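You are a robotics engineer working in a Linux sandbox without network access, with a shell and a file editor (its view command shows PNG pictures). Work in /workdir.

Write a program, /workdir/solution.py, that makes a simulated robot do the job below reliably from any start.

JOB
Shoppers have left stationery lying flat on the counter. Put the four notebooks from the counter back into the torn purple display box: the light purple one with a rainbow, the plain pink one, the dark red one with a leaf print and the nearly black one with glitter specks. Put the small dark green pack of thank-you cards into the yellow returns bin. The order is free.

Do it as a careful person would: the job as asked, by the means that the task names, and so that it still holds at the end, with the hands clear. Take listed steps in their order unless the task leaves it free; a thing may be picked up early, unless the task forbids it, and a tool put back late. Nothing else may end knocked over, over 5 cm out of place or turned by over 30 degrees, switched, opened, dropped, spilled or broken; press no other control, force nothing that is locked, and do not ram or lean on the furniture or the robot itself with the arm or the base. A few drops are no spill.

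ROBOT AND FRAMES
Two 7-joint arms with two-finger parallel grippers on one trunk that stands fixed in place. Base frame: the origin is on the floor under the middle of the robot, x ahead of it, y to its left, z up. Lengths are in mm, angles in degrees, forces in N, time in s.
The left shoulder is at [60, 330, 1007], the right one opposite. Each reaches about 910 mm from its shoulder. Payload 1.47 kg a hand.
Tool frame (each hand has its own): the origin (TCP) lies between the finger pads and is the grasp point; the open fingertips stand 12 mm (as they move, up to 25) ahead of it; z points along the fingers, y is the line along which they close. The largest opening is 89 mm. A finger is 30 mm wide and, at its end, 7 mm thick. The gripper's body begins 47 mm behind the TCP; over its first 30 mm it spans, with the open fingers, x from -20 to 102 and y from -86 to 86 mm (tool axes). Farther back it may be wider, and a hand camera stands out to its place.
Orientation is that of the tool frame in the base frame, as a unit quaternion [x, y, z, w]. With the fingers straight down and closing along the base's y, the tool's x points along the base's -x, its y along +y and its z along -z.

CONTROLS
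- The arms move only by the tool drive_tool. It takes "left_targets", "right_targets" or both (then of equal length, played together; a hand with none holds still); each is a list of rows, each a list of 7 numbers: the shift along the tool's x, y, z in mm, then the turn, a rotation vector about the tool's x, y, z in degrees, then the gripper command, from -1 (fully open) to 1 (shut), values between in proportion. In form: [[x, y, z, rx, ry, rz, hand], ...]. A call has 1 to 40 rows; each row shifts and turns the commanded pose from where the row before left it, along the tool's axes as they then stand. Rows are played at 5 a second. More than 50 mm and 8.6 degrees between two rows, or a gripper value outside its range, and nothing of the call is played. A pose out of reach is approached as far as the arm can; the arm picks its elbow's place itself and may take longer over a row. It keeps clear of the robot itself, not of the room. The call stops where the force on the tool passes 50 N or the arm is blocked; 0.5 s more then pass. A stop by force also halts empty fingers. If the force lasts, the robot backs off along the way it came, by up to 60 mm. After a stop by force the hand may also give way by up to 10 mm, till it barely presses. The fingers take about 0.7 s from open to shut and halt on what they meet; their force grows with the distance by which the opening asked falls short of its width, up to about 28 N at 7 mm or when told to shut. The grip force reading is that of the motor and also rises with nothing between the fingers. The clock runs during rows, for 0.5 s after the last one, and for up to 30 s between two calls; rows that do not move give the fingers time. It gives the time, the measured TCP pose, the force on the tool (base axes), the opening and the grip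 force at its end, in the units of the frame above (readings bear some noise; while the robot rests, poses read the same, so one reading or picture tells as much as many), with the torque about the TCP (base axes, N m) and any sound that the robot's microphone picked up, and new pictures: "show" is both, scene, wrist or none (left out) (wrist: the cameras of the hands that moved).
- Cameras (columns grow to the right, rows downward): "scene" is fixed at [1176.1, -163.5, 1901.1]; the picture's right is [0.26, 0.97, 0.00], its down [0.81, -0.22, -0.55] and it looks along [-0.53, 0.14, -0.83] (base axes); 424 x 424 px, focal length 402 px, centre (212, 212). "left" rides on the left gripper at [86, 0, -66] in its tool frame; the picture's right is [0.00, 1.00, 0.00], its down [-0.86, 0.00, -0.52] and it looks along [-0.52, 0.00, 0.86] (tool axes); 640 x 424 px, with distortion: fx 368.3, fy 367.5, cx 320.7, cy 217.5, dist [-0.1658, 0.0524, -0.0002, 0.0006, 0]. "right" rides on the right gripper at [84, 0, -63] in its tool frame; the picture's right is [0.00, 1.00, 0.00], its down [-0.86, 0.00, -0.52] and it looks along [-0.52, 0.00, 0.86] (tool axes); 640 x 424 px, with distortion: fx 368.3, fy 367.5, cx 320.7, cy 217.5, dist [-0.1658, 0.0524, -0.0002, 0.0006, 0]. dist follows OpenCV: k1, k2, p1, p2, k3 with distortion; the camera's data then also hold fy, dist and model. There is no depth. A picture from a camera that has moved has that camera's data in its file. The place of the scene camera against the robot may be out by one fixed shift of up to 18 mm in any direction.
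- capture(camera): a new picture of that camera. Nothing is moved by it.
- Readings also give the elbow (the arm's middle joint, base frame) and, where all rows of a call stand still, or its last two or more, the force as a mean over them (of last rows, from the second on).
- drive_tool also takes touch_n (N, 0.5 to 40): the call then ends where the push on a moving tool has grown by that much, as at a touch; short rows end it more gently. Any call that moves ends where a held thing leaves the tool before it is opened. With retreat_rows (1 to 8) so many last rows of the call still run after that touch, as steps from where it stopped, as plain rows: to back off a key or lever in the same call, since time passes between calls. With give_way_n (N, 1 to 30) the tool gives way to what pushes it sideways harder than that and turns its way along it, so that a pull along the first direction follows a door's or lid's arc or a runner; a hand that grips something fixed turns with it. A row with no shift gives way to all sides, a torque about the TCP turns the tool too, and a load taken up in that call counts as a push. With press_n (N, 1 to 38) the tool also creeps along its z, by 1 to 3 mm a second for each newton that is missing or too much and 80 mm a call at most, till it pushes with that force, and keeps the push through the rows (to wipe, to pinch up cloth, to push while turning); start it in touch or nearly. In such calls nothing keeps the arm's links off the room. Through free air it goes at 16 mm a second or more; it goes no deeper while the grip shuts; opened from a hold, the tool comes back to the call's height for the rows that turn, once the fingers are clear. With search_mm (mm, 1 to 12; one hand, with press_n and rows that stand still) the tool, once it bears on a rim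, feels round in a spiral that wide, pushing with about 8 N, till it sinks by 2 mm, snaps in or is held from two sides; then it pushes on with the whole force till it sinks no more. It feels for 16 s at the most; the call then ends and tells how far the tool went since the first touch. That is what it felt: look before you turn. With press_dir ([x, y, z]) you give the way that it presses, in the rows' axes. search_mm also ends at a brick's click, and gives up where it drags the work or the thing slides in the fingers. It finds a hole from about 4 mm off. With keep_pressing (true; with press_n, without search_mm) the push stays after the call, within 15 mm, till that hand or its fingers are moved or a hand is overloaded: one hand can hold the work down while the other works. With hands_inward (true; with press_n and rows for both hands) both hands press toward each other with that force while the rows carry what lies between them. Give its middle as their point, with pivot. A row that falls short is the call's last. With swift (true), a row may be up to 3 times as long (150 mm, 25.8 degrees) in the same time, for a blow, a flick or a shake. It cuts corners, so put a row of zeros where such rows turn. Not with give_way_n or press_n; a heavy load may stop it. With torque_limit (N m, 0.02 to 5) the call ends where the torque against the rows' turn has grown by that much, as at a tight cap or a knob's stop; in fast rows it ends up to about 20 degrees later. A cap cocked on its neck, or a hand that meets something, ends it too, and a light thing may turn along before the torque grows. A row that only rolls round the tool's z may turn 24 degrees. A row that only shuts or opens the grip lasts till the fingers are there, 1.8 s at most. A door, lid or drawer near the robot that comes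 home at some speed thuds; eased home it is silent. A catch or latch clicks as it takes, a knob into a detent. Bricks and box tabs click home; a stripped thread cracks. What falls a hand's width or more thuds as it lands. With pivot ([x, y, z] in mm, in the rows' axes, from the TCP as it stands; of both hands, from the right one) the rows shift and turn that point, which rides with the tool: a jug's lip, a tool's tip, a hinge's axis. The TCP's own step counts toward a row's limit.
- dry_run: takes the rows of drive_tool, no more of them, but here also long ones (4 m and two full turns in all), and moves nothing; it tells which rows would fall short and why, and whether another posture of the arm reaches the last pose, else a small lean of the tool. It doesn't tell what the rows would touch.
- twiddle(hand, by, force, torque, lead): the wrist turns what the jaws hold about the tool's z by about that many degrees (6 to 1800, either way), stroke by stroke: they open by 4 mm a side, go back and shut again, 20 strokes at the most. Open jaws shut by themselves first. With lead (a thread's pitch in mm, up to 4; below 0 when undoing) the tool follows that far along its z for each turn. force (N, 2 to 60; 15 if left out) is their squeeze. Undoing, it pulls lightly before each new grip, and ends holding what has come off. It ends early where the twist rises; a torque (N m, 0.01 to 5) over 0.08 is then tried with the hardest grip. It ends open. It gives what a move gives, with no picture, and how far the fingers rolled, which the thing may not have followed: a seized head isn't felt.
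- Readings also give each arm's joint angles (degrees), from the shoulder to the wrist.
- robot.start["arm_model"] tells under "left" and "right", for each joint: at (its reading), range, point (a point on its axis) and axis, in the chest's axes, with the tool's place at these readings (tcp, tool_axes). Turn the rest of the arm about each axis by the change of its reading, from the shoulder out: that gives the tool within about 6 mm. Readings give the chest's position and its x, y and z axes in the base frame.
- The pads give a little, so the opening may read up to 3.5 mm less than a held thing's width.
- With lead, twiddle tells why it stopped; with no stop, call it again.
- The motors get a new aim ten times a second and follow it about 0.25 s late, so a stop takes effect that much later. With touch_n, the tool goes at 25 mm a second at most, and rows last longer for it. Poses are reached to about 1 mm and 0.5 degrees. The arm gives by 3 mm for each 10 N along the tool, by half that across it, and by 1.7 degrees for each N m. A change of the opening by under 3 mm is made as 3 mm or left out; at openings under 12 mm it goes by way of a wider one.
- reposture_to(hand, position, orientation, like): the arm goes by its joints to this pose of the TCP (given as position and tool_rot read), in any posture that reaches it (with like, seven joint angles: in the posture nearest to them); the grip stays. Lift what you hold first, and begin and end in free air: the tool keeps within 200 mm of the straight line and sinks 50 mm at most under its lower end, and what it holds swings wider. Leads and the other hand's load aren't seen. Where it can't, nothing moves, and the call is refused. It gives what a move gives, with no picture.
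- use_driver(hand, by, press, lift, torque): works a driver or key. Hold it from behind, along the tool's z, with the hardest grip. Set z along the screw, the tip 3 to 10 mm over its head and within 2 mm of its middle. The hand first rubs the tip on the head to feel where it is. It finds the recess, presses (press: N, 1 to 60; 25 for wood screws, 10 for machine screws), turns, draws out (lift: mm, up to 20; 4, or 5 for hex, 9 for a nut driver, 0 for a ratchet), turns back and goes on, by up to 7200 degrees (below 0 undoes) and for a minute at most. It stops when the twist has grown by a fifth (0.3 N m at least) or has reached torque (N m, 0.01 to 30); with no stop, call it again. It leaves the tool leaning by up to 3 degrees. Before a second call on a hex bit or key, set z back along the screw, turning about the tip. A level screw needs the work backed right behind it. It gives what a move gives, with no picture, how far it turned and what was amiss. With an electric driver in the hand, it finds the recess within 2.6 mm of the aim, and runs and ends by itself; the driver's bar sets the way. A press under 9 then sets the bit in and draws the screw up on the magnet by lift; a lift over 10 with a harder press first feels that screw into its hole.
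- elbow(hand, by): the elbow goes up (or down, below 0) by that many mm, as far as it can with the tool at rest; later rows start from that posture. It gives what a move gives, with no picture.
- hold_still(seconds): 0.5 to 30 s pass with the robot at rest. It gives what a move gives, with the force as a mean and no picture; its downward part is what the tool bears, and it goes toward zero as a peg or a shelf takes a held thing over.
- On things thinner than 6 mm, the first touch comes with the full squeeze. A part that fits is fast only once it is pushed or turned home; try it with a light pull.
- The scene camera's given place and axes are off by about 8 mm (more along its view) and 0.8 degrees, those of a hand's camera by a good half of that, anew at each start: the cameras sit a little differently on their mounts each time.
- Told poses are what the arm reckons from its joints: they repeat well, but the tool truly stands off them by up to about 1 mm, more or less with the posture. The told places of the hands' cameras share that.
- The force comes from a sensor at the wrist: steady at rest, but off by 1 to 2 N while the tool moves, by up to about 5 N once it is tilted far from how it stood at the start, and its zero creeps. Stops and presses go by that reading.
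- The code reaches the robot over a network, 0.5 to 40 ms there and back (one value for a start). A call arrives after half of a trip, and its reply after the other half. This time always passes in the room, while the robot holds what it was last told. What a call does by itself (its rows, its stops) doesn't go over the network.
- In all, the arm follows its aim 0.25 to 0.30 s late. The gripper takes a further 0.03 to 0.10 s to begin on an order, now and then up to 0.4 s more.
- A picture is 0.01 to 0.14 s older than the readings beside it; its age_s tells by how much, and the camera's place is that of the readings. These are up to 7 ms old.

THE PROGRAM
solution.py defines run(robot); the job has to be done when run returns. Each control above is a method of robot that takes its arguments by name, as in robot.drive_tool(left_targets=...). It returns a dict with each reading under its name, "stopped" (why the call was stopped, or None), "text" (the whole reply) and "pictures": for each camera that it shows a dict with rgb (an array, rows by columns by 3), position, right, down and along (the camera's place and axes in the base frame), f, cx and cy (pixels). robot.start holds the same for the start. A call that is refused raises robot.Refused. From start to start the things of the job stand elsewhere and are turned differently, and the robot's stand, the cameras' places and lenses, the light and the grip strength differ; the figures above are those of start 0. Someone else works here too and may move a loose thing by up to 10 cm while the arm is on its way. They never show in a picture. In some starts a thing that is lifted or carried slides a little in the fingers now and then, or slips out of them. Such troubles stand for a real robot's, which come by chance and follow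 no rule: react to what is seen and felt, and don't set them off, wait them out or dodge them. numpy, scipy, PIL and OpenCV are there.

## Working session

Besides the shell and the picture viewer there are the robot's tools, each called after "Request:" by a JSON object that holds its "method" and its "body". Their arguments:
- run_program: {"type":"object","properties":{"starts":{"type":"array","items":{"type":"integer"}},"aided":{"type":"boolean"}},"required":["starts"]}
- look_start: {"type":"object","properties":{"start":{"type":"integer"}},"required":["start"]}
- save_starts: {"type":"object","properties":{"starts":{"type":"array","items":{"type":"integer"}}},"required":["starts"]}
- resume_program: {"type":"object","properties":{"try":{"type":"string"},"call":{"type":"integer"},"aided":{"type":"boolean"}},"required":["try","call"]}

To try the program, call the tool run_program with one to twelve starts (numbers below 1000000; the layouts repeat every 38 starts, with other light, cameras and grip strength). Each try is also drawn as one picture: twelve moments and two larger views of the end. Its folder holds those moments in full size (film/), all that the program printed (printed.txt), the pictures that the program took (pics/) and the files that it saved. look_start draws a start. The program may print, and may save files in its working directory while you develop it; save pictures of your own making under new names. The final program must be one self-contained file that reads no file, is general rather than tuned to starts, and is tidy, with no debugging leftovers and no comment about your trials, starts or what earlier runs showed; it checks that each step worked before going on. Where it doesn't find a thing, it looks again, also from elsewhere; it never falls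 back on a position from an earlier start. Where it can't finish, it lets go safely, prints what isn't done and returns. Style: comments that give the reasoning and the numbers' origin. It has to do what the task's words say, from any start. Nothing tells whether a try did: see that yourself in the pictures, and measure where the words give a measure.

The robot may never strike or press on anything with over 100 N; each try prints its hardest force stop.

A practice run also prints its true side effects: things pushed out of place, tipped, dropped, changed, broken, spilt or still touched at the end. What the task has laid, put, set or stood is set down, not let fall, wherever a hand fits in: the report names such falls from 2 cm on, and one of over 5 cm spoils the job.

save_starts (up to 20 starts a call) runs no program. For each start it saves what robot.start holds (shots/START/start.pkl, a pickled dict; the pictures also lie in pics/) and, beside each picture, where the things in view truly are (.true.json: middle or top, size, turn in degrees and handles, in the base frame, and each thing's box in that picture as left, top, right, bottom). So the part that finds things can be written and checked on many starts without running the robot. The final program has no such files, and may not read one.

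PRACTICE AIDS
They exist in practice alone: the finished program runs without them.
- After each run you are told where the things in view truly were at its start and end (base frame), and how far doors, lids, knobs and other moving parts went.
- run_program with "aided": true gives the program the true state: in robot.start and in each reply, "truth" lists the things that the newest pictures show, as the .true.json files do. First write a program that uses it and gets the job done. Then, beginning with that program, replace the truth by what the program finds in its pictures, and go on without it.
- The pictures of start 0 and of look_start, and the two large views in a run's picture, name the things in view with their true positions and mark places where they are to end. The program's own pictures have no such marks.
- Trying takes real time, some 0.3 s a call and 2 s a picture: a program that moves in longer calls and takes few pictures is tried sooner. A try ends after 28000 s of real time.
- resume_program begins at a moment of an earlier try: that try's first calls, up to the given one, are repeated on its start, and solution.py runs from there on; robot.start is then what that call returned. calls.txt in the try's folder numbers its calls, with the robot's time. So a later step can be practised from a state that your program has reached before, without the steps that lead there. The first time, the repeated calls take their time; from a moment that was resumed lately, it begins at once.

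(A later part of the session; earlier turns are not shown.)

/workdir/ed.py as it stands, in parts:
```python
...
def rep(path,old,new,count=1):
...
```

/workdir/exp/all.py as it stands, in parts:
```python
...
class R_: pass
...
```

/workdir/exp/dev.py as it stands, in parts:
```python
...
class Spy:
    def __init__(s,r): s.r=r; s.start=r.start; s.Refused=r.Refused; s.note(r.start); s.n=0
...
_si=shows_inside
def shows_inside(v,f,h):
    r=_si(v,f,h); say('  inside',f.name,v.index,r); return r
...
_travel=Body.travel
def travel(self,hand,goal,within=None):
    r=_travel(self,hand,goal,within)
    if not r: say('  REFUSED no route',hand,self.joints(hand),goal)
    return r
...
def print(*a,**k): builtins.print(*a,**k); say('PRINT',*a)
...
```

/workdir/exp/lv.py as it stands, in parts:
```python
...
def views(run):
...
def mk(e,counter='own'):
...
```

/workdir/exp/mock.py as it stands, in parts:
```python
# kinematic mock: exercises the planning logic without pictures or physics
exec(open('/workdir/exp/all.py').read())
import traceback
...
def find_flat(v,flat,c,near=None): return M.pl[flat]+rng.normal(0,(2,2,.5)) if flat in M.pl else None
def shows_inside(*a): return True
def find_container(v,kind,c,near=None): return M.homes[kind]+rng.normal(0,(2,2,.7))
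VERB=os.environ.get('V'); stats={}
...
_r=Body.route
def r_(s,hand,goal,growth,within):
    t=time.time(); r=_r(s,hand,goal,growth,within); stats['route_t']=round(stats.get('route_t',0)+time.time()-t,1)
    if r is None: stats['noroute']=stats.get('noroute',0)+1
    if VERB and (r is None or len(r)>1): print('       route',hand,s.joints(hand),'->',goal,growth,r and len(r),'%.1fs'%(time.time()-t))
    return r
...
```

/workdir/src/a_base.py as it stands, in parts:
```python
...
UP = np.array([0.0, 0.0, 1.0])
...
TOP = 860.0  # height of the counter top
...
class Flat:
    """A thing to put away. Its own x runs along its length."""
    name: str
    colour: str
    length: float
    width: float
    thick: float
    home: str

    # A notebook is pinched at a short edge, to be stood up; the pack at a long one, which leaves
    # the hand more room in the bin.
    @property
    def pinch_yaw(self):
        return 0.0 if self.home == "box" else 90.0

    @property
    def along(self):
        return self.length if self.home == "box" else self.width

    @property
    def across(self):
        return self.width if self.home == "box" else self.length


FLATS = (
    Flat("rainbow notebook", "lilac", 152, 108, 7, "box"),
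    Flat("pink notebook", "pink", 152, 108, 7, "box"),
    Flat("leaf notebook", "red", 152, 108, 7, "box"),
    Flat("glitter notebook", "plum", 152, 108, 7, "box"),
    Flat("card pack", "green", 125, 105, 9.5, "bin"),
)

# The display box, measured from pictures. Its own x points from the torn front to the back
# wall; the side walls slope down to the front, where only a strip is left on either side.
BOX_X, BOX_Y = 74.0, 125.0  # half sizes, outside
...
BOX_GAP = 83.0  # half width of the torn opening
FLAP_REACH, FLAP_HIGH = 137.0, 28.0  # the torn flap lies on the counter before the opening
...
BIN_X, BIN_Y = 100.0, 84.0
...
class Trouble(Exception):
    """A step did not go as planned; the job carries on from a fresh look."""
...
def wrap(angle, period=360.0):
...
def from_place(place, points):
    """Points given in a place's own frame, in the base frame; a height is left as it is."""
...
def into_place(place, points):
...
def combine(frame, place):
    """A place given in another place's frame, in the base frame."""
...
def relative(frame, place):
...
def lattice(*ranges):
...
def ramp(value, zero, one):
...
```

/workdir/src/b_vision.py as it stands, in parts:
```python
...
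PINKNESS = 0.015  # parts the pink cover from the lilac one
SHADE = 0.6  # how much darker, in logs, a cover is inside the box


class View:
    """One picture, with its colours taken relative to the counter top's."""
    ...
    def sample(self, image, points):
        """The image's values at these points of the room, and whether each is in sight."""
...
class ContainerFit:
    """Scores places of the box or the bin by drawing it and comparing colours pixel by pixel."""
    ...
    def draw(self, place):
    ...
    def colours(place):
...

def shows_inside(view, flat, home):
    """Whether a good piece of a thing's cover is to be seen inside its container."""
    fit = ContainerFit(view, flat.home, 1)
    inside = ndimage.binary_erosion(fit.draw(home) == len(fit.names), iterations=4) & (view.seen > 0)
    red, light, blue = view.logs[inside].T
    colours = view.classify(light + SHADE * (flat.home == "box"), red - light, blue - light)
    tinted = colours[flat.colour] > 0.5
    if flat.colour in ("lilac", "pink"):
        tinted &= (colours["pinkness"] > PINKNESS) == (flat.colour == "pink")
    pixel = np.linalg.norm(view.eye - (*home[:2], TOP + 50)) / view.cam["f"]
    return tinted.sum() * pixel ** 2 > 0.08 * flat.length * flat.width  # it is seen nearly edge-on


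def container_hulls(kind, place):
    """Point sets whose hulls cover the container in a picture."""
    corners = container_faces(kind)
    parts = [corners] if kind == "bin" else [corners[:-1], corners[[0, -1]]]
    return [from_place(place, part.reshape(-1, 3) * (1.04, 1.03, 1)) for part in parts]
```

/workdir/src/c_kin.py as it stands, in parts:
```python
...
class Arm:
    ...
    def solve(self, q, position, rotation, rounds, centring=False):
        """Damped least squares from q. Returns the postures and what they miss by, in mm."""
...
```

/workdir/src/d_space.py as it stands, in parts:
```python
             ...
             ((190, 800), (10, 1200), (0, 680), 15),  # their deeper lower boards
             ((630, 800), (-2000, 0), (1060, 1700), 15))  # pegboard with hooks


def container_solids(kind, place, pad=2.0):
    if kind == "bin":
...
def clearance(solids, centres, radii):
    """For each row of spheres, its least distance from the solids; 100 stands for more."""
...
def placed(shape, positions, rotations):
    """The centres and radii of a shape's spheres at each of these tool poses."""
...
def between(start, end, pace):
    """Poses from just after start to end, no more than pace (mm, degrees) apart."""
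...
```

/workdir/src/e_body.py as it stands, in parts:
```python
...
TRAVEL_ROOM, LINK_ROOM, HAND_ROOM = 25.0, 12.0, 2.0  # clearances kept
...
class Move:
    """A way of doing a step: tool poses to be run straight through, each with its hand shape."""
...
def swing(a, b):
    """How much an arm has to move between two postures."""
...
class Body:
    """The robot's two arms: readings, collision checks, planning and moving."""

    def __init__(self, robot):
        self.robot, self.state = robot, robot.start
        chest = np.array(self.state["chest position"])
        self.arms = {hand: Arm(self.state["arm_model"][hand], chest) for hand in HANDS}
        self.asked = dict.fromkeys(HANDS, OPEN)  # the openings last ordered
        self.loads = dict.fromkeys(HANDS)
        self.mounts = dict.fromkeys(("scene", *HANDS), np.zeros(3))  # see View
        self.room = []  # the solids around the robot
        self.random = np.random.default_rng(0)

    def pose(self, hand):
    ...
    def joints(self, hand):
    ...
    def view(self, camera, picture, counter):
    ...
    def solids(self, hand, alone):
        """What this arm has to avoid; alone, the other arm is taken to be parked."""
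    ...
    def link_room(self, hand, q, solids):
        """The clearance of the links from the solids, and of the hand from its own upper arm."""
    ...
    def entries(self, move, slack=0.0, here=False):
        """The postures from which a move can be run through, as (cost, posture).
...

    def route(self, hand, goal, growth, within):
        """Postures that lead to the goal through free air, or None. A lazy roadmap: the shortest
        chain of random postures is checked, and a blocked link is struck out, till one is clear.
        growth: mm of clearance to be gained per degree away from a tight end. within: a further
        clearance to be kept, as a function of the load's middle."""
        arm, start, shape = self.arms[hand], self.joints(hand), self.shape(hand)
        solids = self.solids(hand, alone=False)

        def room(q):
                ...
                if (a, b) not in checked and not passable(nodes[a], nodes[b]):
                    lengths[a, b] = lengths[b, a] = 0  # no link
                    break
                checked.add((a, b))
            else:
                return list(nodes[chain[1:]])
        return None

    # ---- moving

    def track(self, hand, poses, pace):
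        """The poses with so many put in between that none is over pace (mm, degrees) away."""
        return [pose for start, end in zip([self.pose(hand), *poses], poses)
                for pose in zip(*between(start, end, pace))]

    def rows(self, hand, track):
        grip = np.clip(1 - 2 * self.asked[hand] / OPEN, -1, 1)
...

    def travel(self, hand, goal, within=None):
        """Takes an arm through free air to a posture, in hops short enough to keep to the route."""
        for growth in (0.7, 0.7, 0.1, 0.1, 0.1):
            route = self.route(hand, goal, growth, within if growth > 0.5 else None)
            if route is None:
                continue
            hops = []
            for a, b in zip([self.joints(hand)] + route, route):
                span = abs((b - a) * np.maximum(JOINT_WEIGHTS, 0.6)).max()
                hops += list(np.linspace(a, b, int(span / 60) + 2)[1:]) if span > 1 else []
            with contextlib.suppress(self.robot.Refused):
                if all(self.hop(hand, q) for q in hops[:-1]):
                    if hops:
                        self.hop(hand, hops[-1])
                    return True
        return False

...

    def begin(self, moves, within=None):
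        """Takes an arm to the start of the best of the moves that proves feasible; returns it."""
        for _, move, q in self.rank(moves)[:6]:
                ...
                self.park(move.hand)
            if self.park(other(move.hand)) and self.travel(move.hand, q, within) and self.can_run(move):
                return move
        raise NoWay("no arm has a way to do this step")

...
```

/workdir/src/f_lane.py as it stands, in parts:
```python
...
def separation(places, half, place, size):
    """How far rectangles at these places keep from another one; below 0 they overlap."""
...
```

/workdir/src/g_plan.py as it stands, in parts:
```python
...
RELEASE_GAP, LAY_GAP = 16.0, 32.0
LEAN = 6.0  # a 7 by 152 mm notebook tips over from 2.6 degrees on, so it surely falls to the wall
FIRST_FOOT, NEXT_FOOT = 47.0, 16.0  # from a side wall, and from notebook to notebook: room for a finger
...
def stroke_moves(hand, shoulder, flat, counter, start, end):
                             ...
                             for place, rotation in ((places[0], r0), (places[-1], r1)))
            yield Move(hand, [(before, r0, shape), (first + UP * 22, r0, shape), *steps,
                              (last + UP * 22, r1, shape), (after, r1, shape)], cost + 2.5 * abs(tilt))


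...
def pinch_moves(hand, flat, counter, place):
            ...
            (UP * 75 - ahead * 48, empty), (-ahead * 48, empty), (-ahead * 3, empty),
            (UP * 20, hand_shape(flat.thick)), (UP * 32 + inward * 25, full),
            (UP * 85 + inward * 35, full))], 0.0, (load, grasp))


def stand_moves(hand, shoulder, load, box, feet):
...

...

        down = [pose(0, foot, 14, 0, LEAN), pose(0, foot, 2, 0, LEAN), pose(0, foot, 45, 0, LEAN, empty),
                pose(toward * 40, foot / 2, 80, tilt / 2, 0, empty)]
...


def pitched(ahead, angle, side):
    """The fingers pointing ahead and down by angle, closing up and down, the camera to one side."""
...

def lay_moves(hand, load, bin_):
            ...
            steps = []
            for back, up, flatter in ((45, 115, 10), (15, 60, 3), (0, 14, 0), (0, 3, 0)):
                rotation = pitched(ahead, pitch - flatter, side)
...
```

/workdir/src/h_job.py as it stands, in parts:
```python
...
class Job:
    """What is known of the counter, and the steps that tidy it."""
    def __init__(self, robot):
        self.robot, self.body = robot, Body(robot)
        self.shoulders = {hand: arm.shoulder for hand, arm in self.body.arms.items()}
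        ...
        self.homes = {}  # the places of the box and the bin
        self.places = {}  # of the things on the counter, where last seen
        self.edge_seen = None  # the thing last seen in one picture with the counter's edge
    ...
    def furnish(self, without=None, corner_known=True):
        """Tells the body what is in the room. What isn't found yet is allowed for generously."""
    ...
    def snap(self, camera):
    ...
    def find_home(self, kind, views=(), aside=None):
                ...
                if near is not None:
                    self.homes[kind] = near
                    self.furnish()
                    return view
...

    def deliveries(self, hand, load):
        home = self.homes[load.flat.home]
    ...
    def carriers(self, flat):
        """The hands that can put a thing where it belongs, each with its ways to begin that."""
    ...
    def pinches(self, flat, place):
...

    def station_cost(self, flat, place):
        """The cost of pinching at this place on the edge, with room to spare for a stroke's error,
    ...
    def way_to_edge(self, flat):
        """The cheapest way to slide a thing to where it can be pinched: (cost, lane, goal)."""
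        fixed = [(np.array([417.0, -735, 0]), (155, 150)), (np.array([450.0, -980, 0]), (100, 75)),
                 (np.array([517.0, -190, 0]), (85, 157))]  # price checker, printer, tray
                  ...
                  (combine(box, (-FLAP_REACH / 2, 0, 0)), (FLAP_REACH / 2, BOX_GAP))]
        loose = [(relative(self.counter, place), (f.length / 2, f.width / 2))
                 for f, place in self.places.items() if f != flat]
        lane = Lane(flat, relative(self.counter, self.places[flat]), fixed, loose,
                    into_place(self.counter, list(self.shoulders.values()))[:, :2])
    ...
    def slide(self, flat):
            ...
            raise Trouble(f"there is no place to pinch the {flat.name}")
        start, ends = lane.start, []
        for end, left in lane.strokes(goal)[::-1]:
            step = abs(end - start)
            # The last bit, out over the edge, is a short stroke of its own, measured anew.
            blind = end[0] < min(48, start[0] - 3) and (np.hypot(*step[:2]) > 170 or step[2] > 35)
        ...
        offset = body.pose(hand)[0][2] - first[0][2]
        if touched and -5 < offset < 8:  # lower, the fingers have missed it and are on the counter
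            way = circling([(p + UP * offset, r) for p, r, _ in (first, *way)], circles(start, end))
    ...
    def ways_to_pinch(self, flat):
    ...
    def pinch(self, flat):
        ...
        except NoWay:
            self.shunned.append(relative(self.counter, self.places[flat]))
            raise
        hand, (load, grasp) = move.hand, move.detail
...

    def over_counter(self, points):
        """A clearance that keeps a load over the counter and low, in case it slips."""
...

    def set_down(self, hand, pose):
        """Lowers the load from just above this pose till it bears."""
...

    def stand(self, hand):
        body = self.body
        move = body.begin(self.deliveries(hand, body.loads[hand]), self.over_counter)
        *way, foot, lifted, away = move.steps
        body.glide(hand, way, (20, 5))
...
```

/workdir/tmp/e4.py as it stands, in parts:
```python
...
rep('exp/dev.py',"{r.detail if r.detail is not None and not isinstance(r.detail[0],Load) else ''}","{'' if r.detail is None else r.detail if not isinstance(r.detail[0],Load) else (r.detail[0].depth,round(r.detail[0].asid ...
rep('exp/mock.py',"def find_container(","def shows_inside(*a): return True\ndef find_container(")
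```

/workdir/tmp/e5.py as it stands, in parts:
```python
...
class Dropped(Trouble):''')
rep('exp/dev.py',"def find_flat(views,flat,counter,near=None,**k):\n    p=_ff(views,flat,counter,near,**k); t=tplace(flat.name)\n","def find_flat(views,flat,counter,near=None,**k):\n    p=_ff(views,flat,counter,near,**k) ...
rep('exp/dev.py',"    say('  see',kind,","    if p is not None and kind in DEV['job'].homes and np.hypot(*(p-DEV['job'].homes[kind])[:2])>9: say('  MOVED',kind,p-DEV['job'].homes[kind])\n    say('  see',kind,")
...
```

```bash
cd /workdir && cat > exp/si.py <<'EOF'
exec(open('/workdir/exp/lv.py').read())
import glob,re
np.set_printoptions(precision=2)
P={'lilac':(-0.65,0.07,0.25),'pink':(-0.7,0.25,0.29),'red':(-1.9,1.03,0.2),'plum':(-1.75,0.26,0.09),'green':(-1.0,-0.25,-0.2)}
def share(view,flat,home):
    fit = ContainerFit(view, flat.home, 1)
    inside = ndimage.binary_erosion(fit.draw(home) == len(fit.names), iterations=4) & (view.seen > 0)
    red, light, blue = view.logs[inside].T
    c=np.column_stack([light,red-light,blue-light]); p=P[flat.colour]
    tinted=np.linalg.norm((c-p)/(0.75,0.07+0.2*abs(p[1]),0.13),axis=1)<1
    pixel = np.linalg.norm(view.eye - (*home[:2], TOP + 50)) / view.cam["f"]
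    if flat.home=='bin':
        g=view.colours['green'][inside]>.5; print('    pack',np.percentile(c[g],(25,50,75),axis=0).T.ravel(),end=' ')
    return tinted.sum() * pixel ** 2 / (flat.length * flat.width)
T={};F={}
for d in sorted(glob.glob('/workdir/runs/01[45]*')):
    run=d.split('/')[-1]; L=views(run)
    for l in open(d+'/log.txt'):
        m=re.search(r'inside (\w+ \w+) (\d+) (\w+)',l)
        if not m: continue
        e=L[int(m[2])]; v=mk(e); homes=L[min(int(m[2])+1,len(L)-1)]['homes']
        if 'card' in m[1]: print('%.2f'%share(v,FLATS[4],homes['bin']),m[3]); continue
        for f in FLATS[:4]:
            s=round(share(v,f,homes['box']),2)
            if f.name==m[1] and (m[3]=='True' or 'glit' in m[1]): T.setdefault(f.colour,[]).append(float(s))
            elif f.name not in e['done'] and not ('start5' in run and f.colour=='plum' and int(m[2])>14): F.setdefault(f.colour,[]).append(float(s))
for k in T: print(k,sorted(T[k]),sorted(F[k])[-4:])
EOF
OMP_NUM_THREADS=1 python3 exp/si.py
```

```text
    pack [-1.04 -0.92 -0.87 -0.25 -0.23 -0.2  -0.02  0.01  0.02] 0.05 True
    pack [-1.07 -1.02 -0.99 -0.28 -0.26 -0.23 -0.02 -0.01 -0.  ] 0.01 True
    pack [-0.98 -0.86 -0.8  -0.25 -0.23 -0.2  -0.02  0.01  0.02] 0.02 True
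    pack [-0.93 -0.85 -0.82 -0.22 -0.21 -0.18 -0.01  0.    0.01] 0.03 True
    pack [-0.94 -0.86 -0.8  -0.25 -0.23 -0.21 -0.02 -0.01  0.  ] 0.04 True
    pack [-0.91 -0.86 -0.83 -0.24 -0.22 -0.19 -0.    0.01  0.02] 0.00 True
    pack [-1.07 -1.01 -0.98 -0.27 -0.24 -0.22 -0.03 -0.02 -0.01] 0.05 True
    pack [-1.06 -0.95 -0.88 -0.27 -0.25 -0.22 -0.03 -0.01  0.  ] 0.05 True
pink [0.58, 0.63, 0.67, 0.68, 0.7, 0.7, 0.71, 0.77] [0.06, 0.14, 0.15, 0.15]
lilac [0.37, 0.49, 0.52, 0.53, 0.63, 0.67, 0.69, 0.72] [0.01, 0.02, 0.02, 0.02]
red [0.25, 0.37, 0.37, 0.38, 0.39, 0.39, 0.42, 0.48] [0.0, 0.0, 0.0, 0.0]
plum [0.06, 0.29, 0.31, 0.32, 0.37, 0.4, 0.46, 0.48, 0.49, 0.56, 0.57] [0.02, 0.02, 0.02, 0.04]
```

```bash
cd /workdir && grep -h "glide touch_n" runs/01[45]*/log.txt | python3 -c "
import sys,re,collections
A=collections.Counter()
for l in sys.stdin:
    m=re.search(r'(touched)? off \[(.*?)\] F \[(.*?)\] gap ([\d.]+)',l)
    o=[float(x) for x in m[2].split()]; F=[float(x) for x in m[3].replace(',',' ').split()]; g=float(m[4])
    k='open' if g>80 else 'pinch' if g>30 else 'load'
    A[k,bool(m[1]),round(o[2]/2)*2,round(F[2])]+=1
for k in sorted(A): print(k,A[k],end='; ')
"; echo; grep -E "put_away|begin|see (rain|pink|leaf|glit|card)" runs/015_start16/log.txt | sed -n '28,100p' | cut -c1-150 | sed 's/q \[.*\] \[/[/'
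```

```text
('load', True, 6, 0) 2; ('load', True, 8, -1) 1; ('load', True, 8, 0) 4; ('load', True, 8, 1) 3; ('load', True, 10, 0) 5; ('load', True, 10, 1) 1; ('load', True, 12, 0) 5; ('load', True, 12, 1) 1; ('load', True, 14, 0) 2; ('load', True, 14, 1) 1; ('load', True, 16, -1) 1; ('load', True, 16, 0) 2; ('load', True, 18, 0) 3; ('load', True, 18, 1) 1; ('load', True, 20, 0) 3; ('load', True, 22, -1) 1; ('load', True, 22, 0) 1; ('load', True, 24, 0) 1; ('load', True, 28, 1) 1; ('load', True, 28, 4) 1; ('open', True, 10, 0) 28; ('open', True, 10, 1) 42; ('open', True, 10, 2) 1; ('open', True, 10, 3) 1; ('open', True, 12, 0) 6; ('open', True, 12, 1) 12; ('open', True, 12, 2) 2; ('pinch', False, -2, 2) 1; ('pinch', False, 0, -1) 7; ('pinch', False, 0, 0) 27; ('pinch', False, 0, 1) 3; ('pinch', False, 0, 2) 6; ('pinch', False, 0, 3) 1; 
[134|203]   see glitter notebook [17] [ 203.6 -629.4   15. ] [  33.7 -661.2   15.6]
[138|207]   begin -> right cost 0 q [-131.7   23.9   10.9  124.    46.7  110.2  -63.7] (np.int64(32), 9)
[139|209]   see glitter notebook [18] [ 201.7 -628.5   14.7] [  31.8 -660.4   15.3]
[155|231]   begin -> right cost 80 q [ -47.6   35.4  111.    76.4  -35.9  113.3 -124.7] (-1, 47.0)
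[167|247]   begin -> right cost 0 q [-72.5  55.7 117.9  94.4 -21.5  98.3 -64.6] 
[169|249]   see rainbow notebook [19] [ 247.3 -260.4   92.5] [  73.5 -291.8   93.1]
[169|249]   see pink notebook [19] [238.3 -85.4 171.6] [  62.7 -116.9  172.2]
[169|258] put_away rainbow notebook call 101
[188|280]   begin -> right cost 82 [  24.1 -270.   120. ]
[188|281]   see rainbow notebook [20] [ 245.5 -263.2   91.6] [  71.7 -294.6   92.2]
[196|290]   see rainbow notebook [21] [ 202.9 -238.1  115.4] [  33.4 -270.   116. ]
[205|299]   begin -> left cost 57 [  24.1 -270.   120. ]
[205|300]   see rainbow notebook [22] [ 207.4 -237.8  115.7] [  36.9 -269.6  116.2]
[212|307]   see rainbow notebook [23] [ 202.3 -239.2  117.9] [  24.8 -271.1  118.5]
[214|310]   begin -> left cost 11 [  24.1 -270.   120. ]
[214|311]   see rainbow notebook [24] [ 201.5 -239.6  118.2] [  23.  -271.5  118.8]
[222|318]   see rainbow notebook [25] [ 201.1 -239.6  118.2] [  25.6 -271.5  118.8]
[224|322]   begin -> left cost 55 [  24.1 -270.   120. ]
[224|322]   see rainbow notebook [26] [ 201.5 -239.2  117.9] [  26.  -271.1  118.5]
[231|329]   see rainbow notebook [27] [ 201.8 -238.8  118.5] [  23.3 -270.7  119. ]
[231|331]   begin -> left cost 55 [  24.1 -270.   120. ]
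[231|332]   see rainbow notebook [28] [ 201.8 -238.8  118.5] [  24.3 -270.7  119.1]
[239|338]   see rainbow notebook [29] [ 201.2 -238.5  118.5] [  24.2 -270.4  119. ]
[239|340]   begin -> left cost 55 [  24.1 -270.   120. ]
[239|340]   see rainbow notebook [30] [ 201.1 -238.9  118.8] [  24.6 -270.8  119.3]
[247|347]   see rainbow notebook [31] [ 201.4 -238.8  118.5] [  23.4 -270.7  119. ]
[247|350]   begin -> left cost 55 [  24.1 -270.   120. ]
[247|350]   see rainbow notebook [32] [ 201.  -238.4  118.5] [  23.  -270.3  119.1]
[255|357]   see rainbow notebook [33] [ 201.1 -238.   118.5] [  24.1 -269.9  119.1]
[255|360]   begin -> left cost 55 [  24.1 -270.   120. ]
[255|360]   see rainbow notebook [34] [ 201.1 -237.9  118.5] [  23.1 -269.8  119. ]
[263|367]   see rainbow notebook [35] [ 201.  -238.1  118.8] [  22.5 -270.   119.4]
[263|370]   begin -> left cost 55 [  24.1 -270.   120. ]
[263|371]   see rainbow notebook [36] [ 201.  -238.1  118.8] [  23.5 -270.   119.4]
[271|377]   see rainbow notebook [37] [ 200.8 -237.7  118.8] [  23.3 -269.6  119.4]
[271|379]   begin -> left cost 55 [  24.1 -270.   120. ]
[271|379]   see rainbow notebook [38] [ 200.8 -238.   118.8] [  23.8 -269.9  119.4]
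[279|386]   see rainbow notebook [39] [ 201.9 -237.7  118.8] [  23.4 -269.6  119.4]
[279|387]   begin -> left cost 55 [  24.1 -270.   120. ]
[279|388]   see rainbow notebook [40] [ 201.9 -237.6  118.8] [  24.9 -269.5  119.4]
[287|394]   see rainbow notebook [41] NONE 
[291|398]   begin -> left cost 0 q [ 48.3  -9.2  26.5 122.5   7.3  35.   -5.1] 
[291|399]   see rainbow notebook [42] [ 197.7 -240.4  118.8] [  20.2 -272.3  119.4]
[302|408]   begin -> right cost 0 q [ 38.5  44.6  65.2 125.2 -25.8 135.  -66.6] (np.int64(32), -29)
[304|410]   see rainbow notebook [43] [ 197.  -239.2  118.2] [  26.  -271.1  118.8]
[321|430]   begin -> right cost 240 q [ -7.7   1.5  30.5  76.2  -0.8 102.4  26.5] (-1, 63.0)
[333|444]   begin -> right cost 0 q [  8.4 -33.   21.7 121.8 -13.5  70.9  56.2] 
[335|455] put_away pink notebook call 228
[358|479]   begin -> left cost 237 [  50. -240.  120.]
[358|480]   see pink notebook [45] [240.5 -85.  171.8] [  67.9 -116.5  172.4]
[369|492]   see pink notebook [46] [ 224.  -209.2  120. ] [  50.7 -240.8  120.6]
[380|502]   begin -> right cost 55 [  24.1 -270.   120. ]
[380|503]   see pink notebook [47] [ 220.5 -209.1  119.7] [  48.2 -240.8  120.3]
[388|511]   see pink notebook [48] [ 201.9 -232.8  114.4] [  31.8 -264.6  115. ]
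[396|519]   begin -> left cost 58 [  24.1 -270.   120. ]
[396|520]   see pink notebook [49] [ 205.5 -233.3  114.8] [  37.4 -265.1  115.4]
[404|529]   see pink notebook [50] [ 202.4 -236.8  116.6] [  24.9 -268.6  117.2]
[411|536]   begin -> right cost 0 q [ 50.   32.2  50.6 125.  -24.6 129.3 -80.5] (np.int64(32), -34)
[413|538]   see pink notebook [51] [ 198.1 -237.9  116.3] [  24.  -269.8  116.9]
[426|556]   begin -> right cost 240 q [  9.3  -2.4   5.1  80.3   0.3 102.2  18.9] (1, 63.0)
[438|569]   begin -> right cost 0 q [ 11.9 -32.5  19.5 121.9 -15.6  71.4  57.9] 
[439|574] put_away card pack call 287
[449|583]   begin -> right cost 173 [  50. -900.   90.]
[449|584]   see card pack [53] [ 308.8 -891.9  146.6] [ 141.6 -922.6  147.2]
[451|587]   begin -> right cost 173 [  50. -900.   90.]
[451|588]   see card pack [54] [ 308.4 -891.9  146.6] [ 139.2 -922.6  147.2]
[462|599]   see card pack [55] [ 223.4 -869.5   91.4] [  53.5 -901.1   92. ]
[465|602]   begin -> right cost 11 [  22.5 -900.    90. ]
[465|603]   see card pack [56] [ 222.9 -869.5   91.9] [  55.5 -901.1   92.5]
[473|611]   see card pack [57] [ 190.4 -869.1   90.3] [  25.5 -901.1   90.9]
[477|615]   begin -> right cost 0 q [-110.7   43.6   -5.    91.2   74.5  109.4  -48.2] (np.int64(20), 0)
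[478|616]   see card pack [58] [ 186.9 -867.9   90. ] [  21.  -899.9   90.6]
[491|631]   begin -> right cost 0 q [-53.6 -27.5  41.6 143.   87.5  18.5  11.7] (array([ 1. , -0.1,  0. ]), -90)
```

```bash
cd /workdir && cat > exp/p16.py <<'EOF'
exec(open('/workdir/exp/lv.py').read())
L=views('015_start16'); e=L[29]
r=R_(); r.start=e['start']; j=Job(r); j.body.state=e['state']; j.counter=e['counter']; j.homes=e['homes']
f=FLATS[0]; j.places={FLATS[1]:combine(j.counter,(65,-116.9,172.2))}; j.feet={1:63,-1:63}; j.furnish(f)
print(j.counter,{h:len(w) for h,w in j.carriers(f).items()})
for p in ((24.1,-270,120),(24.2,-270.4,119),(23.3,-270.7,119),(20.2,-272.3,119.4),(26,-271,118.5)):
    for m in j.pinches(f,np.array(p)):
        sol=j.body.solids(m.hand,True)
        cl=[round(clearance(sol,*placed(b[2],*between(a,b,(8,3)))).min(),1) for a,b in zip([m.steps[0]]+m.steps,m.steps)]
        print(p,m.hand,m.detail[0].depth,round(m.detail[0].aside),np.array(cl),[len(j.body.entries(m,s)) for s in (7,0,0,0,-6)])
EOF
OMP_NUM_THREADS=1 python3 exp/p16.py
```

```text
[179.8  32.1  -0.6] {'left': 38, 'right': 140}
(24.1, -270, 120) left 32 29 [ 38.7  -9.1 -26.  -19.3  -3.    7.4] [0, 0, 0, 0, 0]
(24.1, -270, 120) left 32 -29 [38.7 33.4 14.9 13.9  5.5  7.4] [0, 5, 2, 4, 4]
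(24.1, -270, 120) right 32 29 [ 51.6  -9.1 -26.  -19.3  -3.    7.4] [0, 0, 0, 0, 0]
(24.1, -270, 120) right 32 -29 [54.3 33.4 14.9 13.9  5.5  7.4] [0, 3, 2, 2, 3]
(24.2, -270.4, 119) left 32 29 [ 40.1 -12.3 -26.  -19.3  -3.    5.5] [0, 0, 0, 0, 0]
(24.2, -270.4, 119) left 32 -29 [40.1 31.4 14.1 13.2  3.5  5.5] [0, 3, 0, 3, 5]
(24.2, -270.4, 119) right 32 29 [ 50.9 -12.3 -26.  -19.3  -3.    5.5] [0, 0, 0, 0, 0]
(24.2, -270.4, 119) right 32 -29 [52.5 31.4 14.1 13.2  3.5  5.5] [2, 1, 1, 3, 2]
(23.3, -270.7, 119) left 32 29 [ 39.5 -11.5 -26.  -19.3  -3.    6.3] [0, 0, 0, 0, 0]
(23.3, -270.7, 119) left 32 -29 [39.5 32.3 15.  14.1  4.3  6.3] [0, 3, 2, 4, 1]
(23.3, -270.7, 119) right 32 29 [ 51.  -11.5 -26.  -19.3  -3.    6.3] [0, 0, 0, 0, 0]
(23.3, -270.7, 119) right 32 -29 [53.2 32.3 15.  14.1  4.3  6.3] [0, 3, 1, 1, 2]
(20.2, -272.3, 119.4) left 32 24 [ 39.9 -11.2 -26.  -19.3  -3.    5.9] [0, 0, 0, 0, 0]
(20.2, -272.3, 119.4) left 32 -24 [39.9 31.8 14.1 13.2  4.   5.9] [0, 3, 2, 1, 3]
(20.2, -272.3, 119.4) right 32 24 [ 51.1 -11.2 -26.  -19.3  -3.    5.9] [0, 0, 0, 0, 0]
(20.2, -272.3, 119.4) right 32 -24 [53.  31.8 14.1 13.2  4.   5.9] [1, 1, 1, 1, 3]
(26, -271, 118.5) left 32 29 [ 41.  -15.6 -26.  -19.3  -3.    3.4] [0, 0, 0, 0, 0]
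(26, -271, 118.5) left 32 -29 [41.  28.9 12.  11.1  0.9  3.4] [0, 0, 0, 0, 0]
(26, -271, 118.5) right 32 29 [ 50.1 -15.6 -26.  -19.3  -3.    3.4] [0, 0, 0, 0, 0]
(26, -271, 118.5) right 32 -29 [50.1 28.9 12.  11.1  0.9  3.4] [0, 0, 0, 0, 0]
```

```bash
cd /workdir && grep -A12 "rainbow notebook \[28\]" runs/015_start16/log.txt | cut -c1-140; cat > exp/p16.py <<'EOF'
exec(open('/workdir/exp/lv.py').read())
L=views('015_start16')
for i in (28,30,32):
    e=L[i]
    r=R_(); r.start=e['start']; j=Job(r); j.body.state=e['state']; j.counter=e['counter']; j.homes=e['homes']
    f=FLATS[0]; j.places={FLATS[1]:np.array([238.3,-85.4,171.6]),f:np.array([201.5,-238.8,118.5])}; j.feet={1:63,-1:63}; j.furnish(f)
    for m in j.ways_to_pinch(f)[1::2]:
        sol=j.body.solids(m.hand,True)
        cl=[round(clearance(sol,*placed(b[2],*between(a,b,(8,3)))).min(),1) for a,b in zip([m.steps[0]]+m.steps,m.steps)]
        print(relative(j.counter,j.places[f]),m.hand,m.detail[0].depth,round(m.detail[0].aside),np.array(cl),[len(j.body.entries(m,s)) for s in (7,0,0,0,-6)])
EOF
OMP_NUM_THREADS=1 python3 exp/p16.py
```

```text
[231|332]   see rainbow notebook [28] [ 201.8 -238.8  118.5] [  24.3 -270.7  119.1]
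[231|332]   edge -0.5
[236|335]   glide touch_n touched off [ 0.2  0.2 10.5] F [-0.1, 0.5, 0.7] gap 88.8
[237|336]   glide press_n  off [ 0.9 -0.9  0. ] F [0.8, 0.4, 4.2] gap 89.2
[239|338]   see rainbow notebook [29] [ 201.2 -238.5  118.5] [  24.2 -270.4  119. ]
[239|338]   edge -0.5
[239|338] slide rainbow notebook call 149
[239|340]   begin -> left cost 55 q [45.5 18.2 19.4 86.5 12.6 75.6 90.2] [  24.1 -270.   120. ]
[239|340]   see rainbow notebook [30] [ 201.1 -238.9  118.8] [  24.6 -270.8  119.3]
[239|340]   edge 1.5
[244|344]   glide touch_n touched off [ 0.2  0.4 11.1] F [-0.2, 1.0, 0.8] gap 88.8
[244|345]   glide press_n  off [-0.2 -0.2 -0.4] F [0.1, 0.9, 4.4] gap 89.2
[247|347]   see rainbow notebook [31] [ 201.4 -238.8  118.5] [  23.4 -270.7  119. ]
[  24.  -270.7  119.1] left 32 -29 [39.7 26.5 14.4 13.4 -1.5  1.4] [0, 0, 0, 0, 0]
[  24.  -270.7  119.1] right 32 -29 [48.  26.5 14.4 13.4 -1.5  1.4] [0, 0, 0, 0, 0]
[  25.  -270.7  119.1] left 32 -29 [39.7 26.5 13.4 12.5 -1.5  1.4] [0, 0, 0, 0, 0]
[  25.  -270.7  119.1] right 32 -29 [48.  26.5 13.4 12.5 -1.5  1.4] [0, 0, 0, 0, 0]
[  23.5 -270.7  119.1] left 32 -29 [39.7 26.5 14.9 13.9 -1.5  1.4] [0, 0, 0, 0, 0]
[  23.5 -270.7  119.1] right 32 -29 [48.  26.5 14.9 13.9 -1.5  1.4] [0, 0, 0, 0, 0]
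```

```bash
cd /workdir && cp -r src src_bak1 && cat > /tmp/e1.py <<'EOF'
import sys; sys.path.insert(0,'/workdir')
from ed import *
# --- colours in the containers
rep('a','''    home: str

''','''    home: str
    shaded: tuple  # its colour inside its container, measured; the three terms of View.classify

''')
between('a','FLATS = (','# The display box','''FLATS = (
    Flat("rainbow notebook", "lilac", 152, 108, 7, "box", (-0.65, 0.07, 0.25)),
    Flat("pink notebook", "pink", 152, 108, 7, "box", (-0.7, 0.25, 0.29)),
    Flat("leaf notebook", "red", 152, 108, 7, "box", (-1.9, 1.03, 0.2)),
    Flat("glitter notebook", "plum", 152, 108, 7, "box", (-1.75, 0.26, 0.09)),
    Flat("card pack", "green", 125, 105, 9.5, "bin", (-0.95, -0.24, 0.0)),
)

''')
rep('b','''SHADE = 0.6  # how much darker, in logs, a cover is inside the box
''','')
between('b','def shows_inside','def container_hulls','''def shows_inside(view, flat, home):
    """Whether a good piece of a thing's cover is to be seen inside its container."""
    fit = ContainerFit(view, flat.home, 1)
    inside = ndimage.binary_erosion(fit.draw(home) == len(fit.names), iterations=4) & (view.seen > 0)
    red, light, blue = view.logs[inside].T
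    spread = 0.75, 0.07 + 0.22 * abs(flat.shaded[1]), 0.13  # shade alters brightness far more than hue
    apart = (np.column_stack([light, red - light, blue - light]) - flat.shaded) / spread
    pixel = np.linalg.norm(view.eye - (*home[:2], TOP + 50)) / view.cam["f"]
    area = (np.linalg.norm(apart, axis=1) < 1).sum() * pixel ** 2
    return area > 0.2 * flat.length * flat.width  # a standing cover is seen much foreshortened


def has_shifted(before, after, kind, place):
    """Whether a container's colour shows elsewhere in the later of two views of the fixed camera."""
    name = "bin" if kind == "bin" else "box outside"
    points = from_place(place, lattice(*[np.arange(-180, 181, 8)] * 2, [TOP + 60]))
    shifts = lattice(*[np.arange(-112, 113, 14)] * 2, [0])
    old, seen = before.sample(before.colours[name], points)
    new, still_seen = after.sample(after.colours[name], points + shifts[:, None])
    weights = seen * still_seen
    misfits = ((abs(new - old) * weights).sum(1) + 5) / (((new + old) * weights).sum(1) + 5)
    return misfits.min() < 0.8 * misfits[len(shifts) // 2]


''')

# --- routes with a price on risk
between('e','    def route(','    # ---- moving','''    def route(self, hand, goal, growth, risk):
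        """Postures that lead to the goal through free air, or None. A lazy roadmap: the links of
        the cheapest chain of random postures are checked and priced, till it stays the cheapest.
        growth: mm of clearance to be gained per degree away from a tight end. risk: the further
        cost of each bit of the way, as a function of where the load's middle then is."""
        arm, shape, load = self.arms[hand], self.shape(hand), self.loads[hand]
        solids = self.solids(hand, alone=False)
        ends = np.array([self.joints(hand), goal])

        def room(q):
            return np.minimum(self.link_room(hand, q, solids),
                              clearance(solids, *placed(shape, *arm.pose(q))))

        def middles(q):
            positions, rotations = arm.pose(q)
            return positions + rotations @ load.middle

        def toll(q):
            return np.ones(len(q)) if load is None else 1 + risk(middles(q))

        def clear(q, tight=room(ends) - 4):
            away = abs(q[:, None] - ends).max(2)
            return room(q) >= np.minimum(TRAVEL_ROOM, (tight + growth * away).min(1))

        def price(a, b):
            """The factor on a link's length; 0 strikes the link out."""
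            q = np.linspace(a, b, int(abs(b - a).max() / 2.5) + 2)
            return toll(q).mean() if clear(q).all() else 0

        def cheapest(costs):
            before, chain = dijkstra(costs, indices=1, return_predecessors=True)[1], [0]
            while before[chain[-1]] >= 0:
                chain.append(before[chain[-1]])
            return chain

        if 0 < price(*ends) < toll(ends).mean() + 0.1:
            return [goal]
        shares = self.random.uniform(0, 1, (400, 1))
        spreads = self.random.choice([10, 20, 35, 55], (400, 1))
        nodes = ends[0] + shares * (goal - ends[0]) + spreads * self.random.normal(size=(400, 7))
        if load is not None:  # every other one is drawn to where the load goes the straight way
            (first, last), (_, rotations) = middles(ends), arm.pose(nodes[::2])
            wanted = first + shares[::2] * (last - first) + self.random.normal(0, 35, (200, 3))
            nodes[::2] = arm.solve(nodes[::2], wanted - rotations @ load.middle, rotations, 4)[0]
        nodes = np.clip(nodes, arm.low + 5, arm.high - 5)
        nodes = nodes[clear(nodes)]
        nodes = np.vstack([ends, nodes[np.argsort(toll(nodes), kind="stable")[:150]]])
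        lengths = swing(nodes[:, None], nodes) ** 1.1 + 10
        costs = lengths * (toll(nodes)[:, None] + toll(nodes)) / 2
        checked = np.zeros(costs.shape, bool)
        for _ in range(300):
            chain = cheapest(costs)
            fresh = [(a, b) for a, b in zip(chain, chain[1:]) if not checked[a, b]]
            if not fresh:
                break
            for a, b in fresh:
                costs[a, b] = costs[b, a] = lengths[a, b] * price(nodes[a], nodes[b])
                checked[a, b] = checked[b, a] = True
                if not costs[a, b]:
                    break
        return list(nodes[cheapest(costs * checked)[1:]]) or None

''')
rep('e','def travel(self, hand, goal, within=None):','def travel(self, hand, goal):')
rep('e','self.route(hand, goal, growth, within if growth > 0.5 else None)','self.route(hand, goal, growth)')
rep('e','def route(self, hand, goal, growth, risk):','def route(self, hand, goal, growth):')
rep('e','''        growth: mm of clearance to be gained per degree away from a tight end. risk: the further
        cost of each bit of the way, as a function of where the load's middle then is."""''','''        growth: mm of clearance to be gained per degree away from a tight end."""''')
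rep('e','1 + risk(middles(q))','1 + self.risk(middles(q))')
rep('e','def __init__(self, robot):\n','def __init__(self, robot, risk):\n        """risk: how bad it would be to lose a load with its middle at given points."""\n')
rep('e','self.robot, self.state = robot, robot.start','self.robot, self.state, self.risk = robot, robot.start, risk')
rep('e','def begin(self, moves, within=None):','def begin(self, moves):')
rep('e','self.travel(move.hand, q, within)','self.travel(move.hand, q)')
rep('h','Body(robot)','Body(robot, self.risk)')
rep('h',', self.over_counter)',')',0)
between('h','    def over_counter','    def set_down','')
rep('h','''    def deliveries(self''','''    def footprints(self):
        """What stands on the counter, as (place in the counter's frame, half sizes)."""
        box, bin_ = (relative(self.counter, self.homes[kind]) for kind in ("box", "bin"))
        return [*FOOTPRINTS, (box, (BOX_X, BOX_Y)), (bin_, (BIN_X, BIN_Y)),
                (combine(box, (-FLAP_REACH / 2, 0, 0)), (FLAP_REACH / 2, BOX_GAP))]

    def risk(self, points):
        """A load is best carried low and over the bare counter: should it slip there, it can be
        picked up again."""
        x, y, z = into_place(self.counter, points).T
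        places = np.column_stack([x, y, 0 * z])
        apart = np.min([separation(places, (0, 0), *piece) for piece in self.footprints()], 0)
        return (12 * ramp(np.minimum(x, -y), 50 + (z - TOP) / 5, -30) + 2 * ramp(z - TOP, 180, 450)
                + 3 * ramp(apart, 90, 0))

    def deliveries(self''')
between('h','        fixed = [(np.array([417.0','        loose = [','')
rep('h','self.places[flat]), fixed, loose,','self.places[flat]), self.footprints(), loose,')
rep('d','''             ((630, 800), (-2000, 0), (1060, 1700), 15))  # pegboard with hooks
''','''             ((630, 800), (-2000, 0), (1060, 1700), 15))  # pegboard with hooks
# The price checker, the printer and the tray as seen from above: (place, half sizes).
FOOTPRINTS = (((417, -735, 0), (155, 150)), ((450, -980, 0), (100, 75)), ((517, -190, 0), (85, 157)))
''')

# --- lift, entry and descent
rep('g','''(UP * 32 + inward * 25, full),
            (UP * 85 + inward * 35, full))]''','''(UP * 55 + inward * 12, full),
            (UP * 80 + inward * 55, full))]''')
between('g','        down = [pose(0, foot, 14','def pitched','''        down = [pose(0, foot, SAG, 0, LEAN), pose(0, foot, 2, 0, LEAN), pose(0, foot, 45, 0, LEAN, empty),
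                pose(toward * 40, foot / 2, 80, tilt / 2, 0, empty)]
        ways = [([pose(-195, 0, lift, tilt, 0), pose(-110, 0, lift, tilt, 0), pose(-15, 0, lift, tilt / 2, 0),
                  pose(0, 0, SAG + 5, 0, 0)], cost) for lift, cost in ((FLAP_HIGH + SAG + 30, 0), (FLAP_HIGH + SAG, 60))]
        ways.append(([pose(toward * tilt * 1.5, foot / 2, 200, tilt, 0),
                      pose(toward * tilt / 3, foot / 2, 110, tilt / 1.5, 0),
                      pose(0, foot / 2, SAG + 10, tilt / 6, 0)], 100))
        for way, cost in ways:
            yield Move(hand, way + down, cost + 3 * tilt + 10 * (feet[side] + 2 * spare - FIRST_FOOT),
                       (side, feet[side] + spare))


''')
rep('g','''LEAN = 6.0''','''SAG = 34.0  # a load may have slid by the whole depth of the pinch, so it is felt down from that high
LEAN = 6.0''')
rep('g','((45, 115, 10), (15, 60, 3), (0, 14, 0), (0, 3, 0))','((45, 125, 10), (18, 70, 3), (0, SAG * 0.7, 0), (0, 3, 0))')
rep('g','(first + UP * 22, r0, shape)','(first + UP * 36, r0, shape)')
rep('g','(last + UP * 22, r1, shape)','(last + UP * 36, r1, shape)')
rep('h','if touched and -5 < offset < 8:','if touched and -5 < offset < 25:')

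# --- container check, stations, order
rep('h','''        self.places = {}  # of the things''','''        self.overviews = {}  # for each of them, the scene camera's view when it was measured
        self.places = {}  # of the things''')
rep('h','''                    self.homes[kind] = near
''','''                    self.homes[kind], self.overviews[kind] = near, self.snap("scene")
''')
between('h','    def stand(self, hand):','        *way, foot, lifted, away','''    def approach(self, hand):
        """Carries a load to the start of its way in; returns that move."""
        load = self.body.loads[hand]
        move, kind = self.body.begin(self.deliveries(hand, load)), load.flat.home
        if has_shifted(self.overviews[kind], self.snap("scene"), kind, self.homes[kind]):
            raise Trouble(f"the {kind} has been moved")
        return move

    def stand(self, hand):
        body, move = self.body, self.approach(hand)
''')
rep('h','''        move = body.begin(self.deliveries(hand, load))
        *way, foot = move.steps''','''        move = self.approach(hand)
        *way, foot = move.steps''')
rep('h','''        start, ends = lane.start, []
''','''        start, ends = lane.start, []
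        if (abs(wrap(goal - start, 180)) < (4, 6, 2.5)).all():  # it is there, yet can't be pinched
            return self.shun(goal)
''')
rep('h','''            self.shunned.append(relative(self.counter, self.places[flat]))
''','''            self.shun(relative(self.counter, self.places[flat]))
''')
rep('h','''    def station_cost(''','''    def shun(self, place):
        self.shunned.append(place)
        self.plans = {}

    def station_cost(''')
rep('exp/all.py','Body(r)','Body(r,None)')
rep('exp/dev.py','def travel(self,hand,goal,within=None):\n    r=_travel(self,hand,goal,within)','def travel(self,hand,goal):\n    r=_travel(self,hand,goal)')
rep('exp/mock.py','def r_(s,hand,goal,growth,within):\n    t=time.time(); r=_r(s,hand,goal,growth,within);','''def r_(s,hand,goal,growth):
    t=time.time(); r=_r(s,hand,goal,growth)
    if r and s.loads[hand]:
        q=np.vstack([np.linspace(a,b,int(swing(a,b)/3)+2) for a,b in zip([s.joints(hand)]+r,r)]); p,R=s.arms[hand].pose(q); m=p+R@s.loads[hand].middle; c=into_place(M.C,m)
        stats.setdefault('carry',[]).append('%d/%d/%d/%.1f/%d'%(c[:,0].min(),c[:,2].max()-TOP,len(q)*3,job.risk(m).mean(),time.time()-t))
    pass;''')
rep('exp/mock.py','def shows_inside(*a): return True','def shows_inside(*a): return True\ndef has_shifted(*a): return False')
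EOF
python3 /tmp/e1.py && (OMP_NUM_THREADS=1 python3 exp/mock.py 0 4 16 > /tmp/m1.txt 2>&1 & OMP_NUM_THREADS=1 python3 exp/mock.py 1 3 2 > /tmp/m2.txt 2>&1; wait); cat /tmp/m1.txt /tmp/m2.txt
```

```text
0 done 5 {'begin': 25, 'route_t': 3.2, 'slide': 7, 'pinch': 5, 'stand': 4, 'carry': ['93/170/84/0.1/0', '84/171/84/0.1/0', '70/173/207/0.1/1', '80/161/105/0.5/0', '82/171/114/0.1/0'], 'lay': 1} clock 288 calls 154 cpu 49
4 done 5 {'begin': 28, 'route_t': 2.0, 'slide': 10, 'pinch': 5, 'stand': 4, 'carry': ['78/305/177/0.8/0', '69/170/114/0.1/0', '71/171/129/0.2/0', '77/171/84/0.2/0', '76/166/150/1.0/0'], 'lay': 1} clock 311 calls 164 cpu 69
16 done 5 {'begin': 27, 'route_t': 14.6, 'slide': 9, 'pinch': 5, 'stand': 4, 'carry': ['89/287/234/1.7/3', '83/322/219/1.0/1', '77/392/288/1.4/1', '79/330/210/1.5/1', '75/272/108/1.8/0'], 'noroute': 1, 'lay': 1} clock 321 calls 168 cpu 82
1 done 5 {'begin': 25, 'route_t': 4.8, 'slide': 7, 'pinch': 5, 'stand': 4, 'carry': ['93/171/129/0.1/0', '90/181/96/0.6/0', '84/171/111/0.2/0', '78/171/108/0.1/0', '72/161/81/1.6/0'], 'noroute': 1, 'lay': 1} clock 277 calls 142 cpu 54
3 done 5 {'begin': 26, 'route_t': 9.0, 'slide': 8, 'pinch': 5, 'stand': 4, 'noroute': 1, 'carry': ['76/213/318/0.1/3', '76/172/123/0.1/0', '82/171/99/0.1/0', '79/200/180/1.1/1', '79/171/90/0.1/0'], 'lay': 1} clock 308 calls 159 cpu 79
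2 done 5 {'begin': 26, 'route_t': 4.6, 'slide': 8, 'pinch': 5, 'stand': 4, 'carry': ['38/360/150/2.4/1', '85/218/96/1.9/0', '68/426/138/1.1/0', '76/301/174/1.7/1', '78/297/186/1.1/0'], 'lay': 1} clock 307 calls 161 cpu 64
```

```bash
cd /workdir && grep -n "def risk\|def approach\|def shun\|def has_shifted\|^SAG" src/*.py && sed -n '/def deliver(self/,$p' src/h_job.py
```

```text
src/b_vision.py:406:def has_shifted(before, after, kind, place):
src/g_plan.py:10:SAG = 34.0  # a load may have slid by the whole depth of the pinch, so it is felt down from that high
src/h_job.py:164:    def risk(self, points):
src/h_job.py:203:    def shun(self, place):
src/h_job.py:341:    def approach(self, hand):
    def deliver(self, pinch):
        """Takes the pinched thing to its container, which is measured anew after any mishap."""
        body, hand, flat = self.body, pinch.hand, pinch.detail[0].flat
        for attempt in range(4):
            try:
                if attempt:
                    self.find_home(flat.home)
                    self.furnish(flat)
                return (self.stand if flat.home == "box" else self.lay)(hand)
            except (Trouble, self.robot.Refused) as trouble:
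                if body.loads[hand] is None:
                    raise
                print(f"{flat.name}: {trouble}")
                body.back_off(hand)
                if body.loads[hand] is None:
                    raise
        raise Trouble(f"there is no way into the {flat.home}")

    def is_home(self, flat):
        """Looks into the container, if need be from two sides."""
        view = None
        for _ in range(2):
            view = self.find_home(flat.home, aside=view)
            if shows_inside(view, flat, self.homes[flat.home]):
                self.done.add(flat)
                self.places.pop(flat, None)
                break
        self.glance([view])
        return flat in self.done

    def put_away(self, flat):
        self.furnish(flat)
        self.plans = {}
        for _ in range(14):
            if self.body.rank(self.ways_to_pinch(flat)):
                if self.edge_seen == flat:
                    break
                self.find(flat)
                if self.body.rank(self.ways_to_pinch(flat)):
                    break
            self.slide(flat)
        else:
            raise Trouble("it would not come to the edge")
        self.deliver(self.pinch(flat))
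        if not self.is_home(flat):
            raise Trouble(f"it does not show in the {flat.home}")

    def survey(self):
        views = self.find_counter()
        self.furnish()
        views += [self.find_home(kind, views) for kind in ("box", "bin")]
        self.glance(views)
        for flat in FLATS:
            if flat not in self.places:
                with contextlib.suppress(Trouble):
                    self.find(flat)

    def work(self):
        failures = dict.fromkeys(FLATS, 0)
        while todo := [flat for flat in FLATS if flat not in self.done and failures[flat] < 5]:
            self.furnish()
            self.plans = {}
            flat = min(todo, key=lambda f: 1000 * failures[f] + (
                min(self.way_to_edge(f)[0], 9000) + 600 * (f.home == "bin") if f in self.places else 9999))
            try:
                if flat in self.lifted and self.is_home(flat):
                    continue
                if flat not in self.places or failures[flat]:
                    self.find(flat)
                self.lifted.discard(flat)
                self.put_away(flat)
            except (Trouble, self.robot.Refused) as trouble:
                print(f"{flat.name}: {trouble}")
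                failures[flat] += 1
                self.recover()

    def recover(self):
        """Gets both hands empty and clear of everything."""
        body = self.body
        for hand in HANDS:
            with contextlib.suppress(Trouble, self.robot.Refused):
                if body.loads[hand] is not None:
                    self.put_back(self.last_pinch)
            with contextlib.suppress(Trouble, self.robot.Refused):
                if body.loads[hand] is not None:  # as a last resort, straight down from where it is
                    position, rotation = body.pose(hand)
                    body.glide(hand, [(position - UP * 400, rotation)], (8, 5), touch_n=2.0)
            body.loads[hand] = None
            if body.asked[hand] < RELEASE_GAP:
                body.grip(hand, PINCH_GAP)
            body.back_off(hand)


def run(robot):
    job = Job(robot)
    try:
        job.survey()
        job.work()
    except (Trouble, robot.Refused) as trouble:
        print(trouble)
    for hand in HANDS:
        with contextlib.suppress(Trouble, robot.Refused):
            job.body.park(hand)
    for flat in FLATS:
        if flat not in job.done:
            print(f"Not done: the {flat.name} is not in the {flat.home}.")
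```

```bash
cd /workdir && grep -n "rainbow" runs/015_start15/log.txt | head -12 | cut -c1-150; sed -n '1,14p' runs/015_start15/printed.txt | cut -c1-200; ls runs/015_start15
```

```text
12:[18|31]   see rainbow notebook [0, 1, 3, 2, 4, 5, 6, 7] [256.1 139.6 126.2] [ 61.9 -69.8  80.9]
46:[92|138]   MOVED rainbow notebook [13] [ 196.9 -121. ] 3
47:[92|138]   see rainbow notebook [13] [453.   18.6 128.8] [ 112.3 -294.9   83.5]
48:[92|148] put_away rainbow notebook call 59
49:[92|150] slide rainbow notebook call 59
51:[108|168]   see rainbow notebook [14] [455.8  17.1 128.4] [ 113.3 -298.    83.1]
55:[119|181]   see rainbow notebook [15] [416.4 -25.2 180.4] [  53.  -299.7  135.1]
57:[119|181] slide rainbow notebook call 68
59:[119|183]   see rainbow notebook [16] [416.4 -25.6 180.4] [  55.2 -300.   135.1]
63:[128|191]   see rainbow notebook [17] [403.3 -39.3 180. ] [  35.3 -300.3  134.7]
65:[128|191] pinch rainbow notebook call 76
67:[137|200]   see rainbow notebook [18] [400.2 -43.4 179.7] [  31.1 -301.   134.4]
calls.txt
film
film.png
log.txt
pics
printed.txt
solution.py
views.pkl
```

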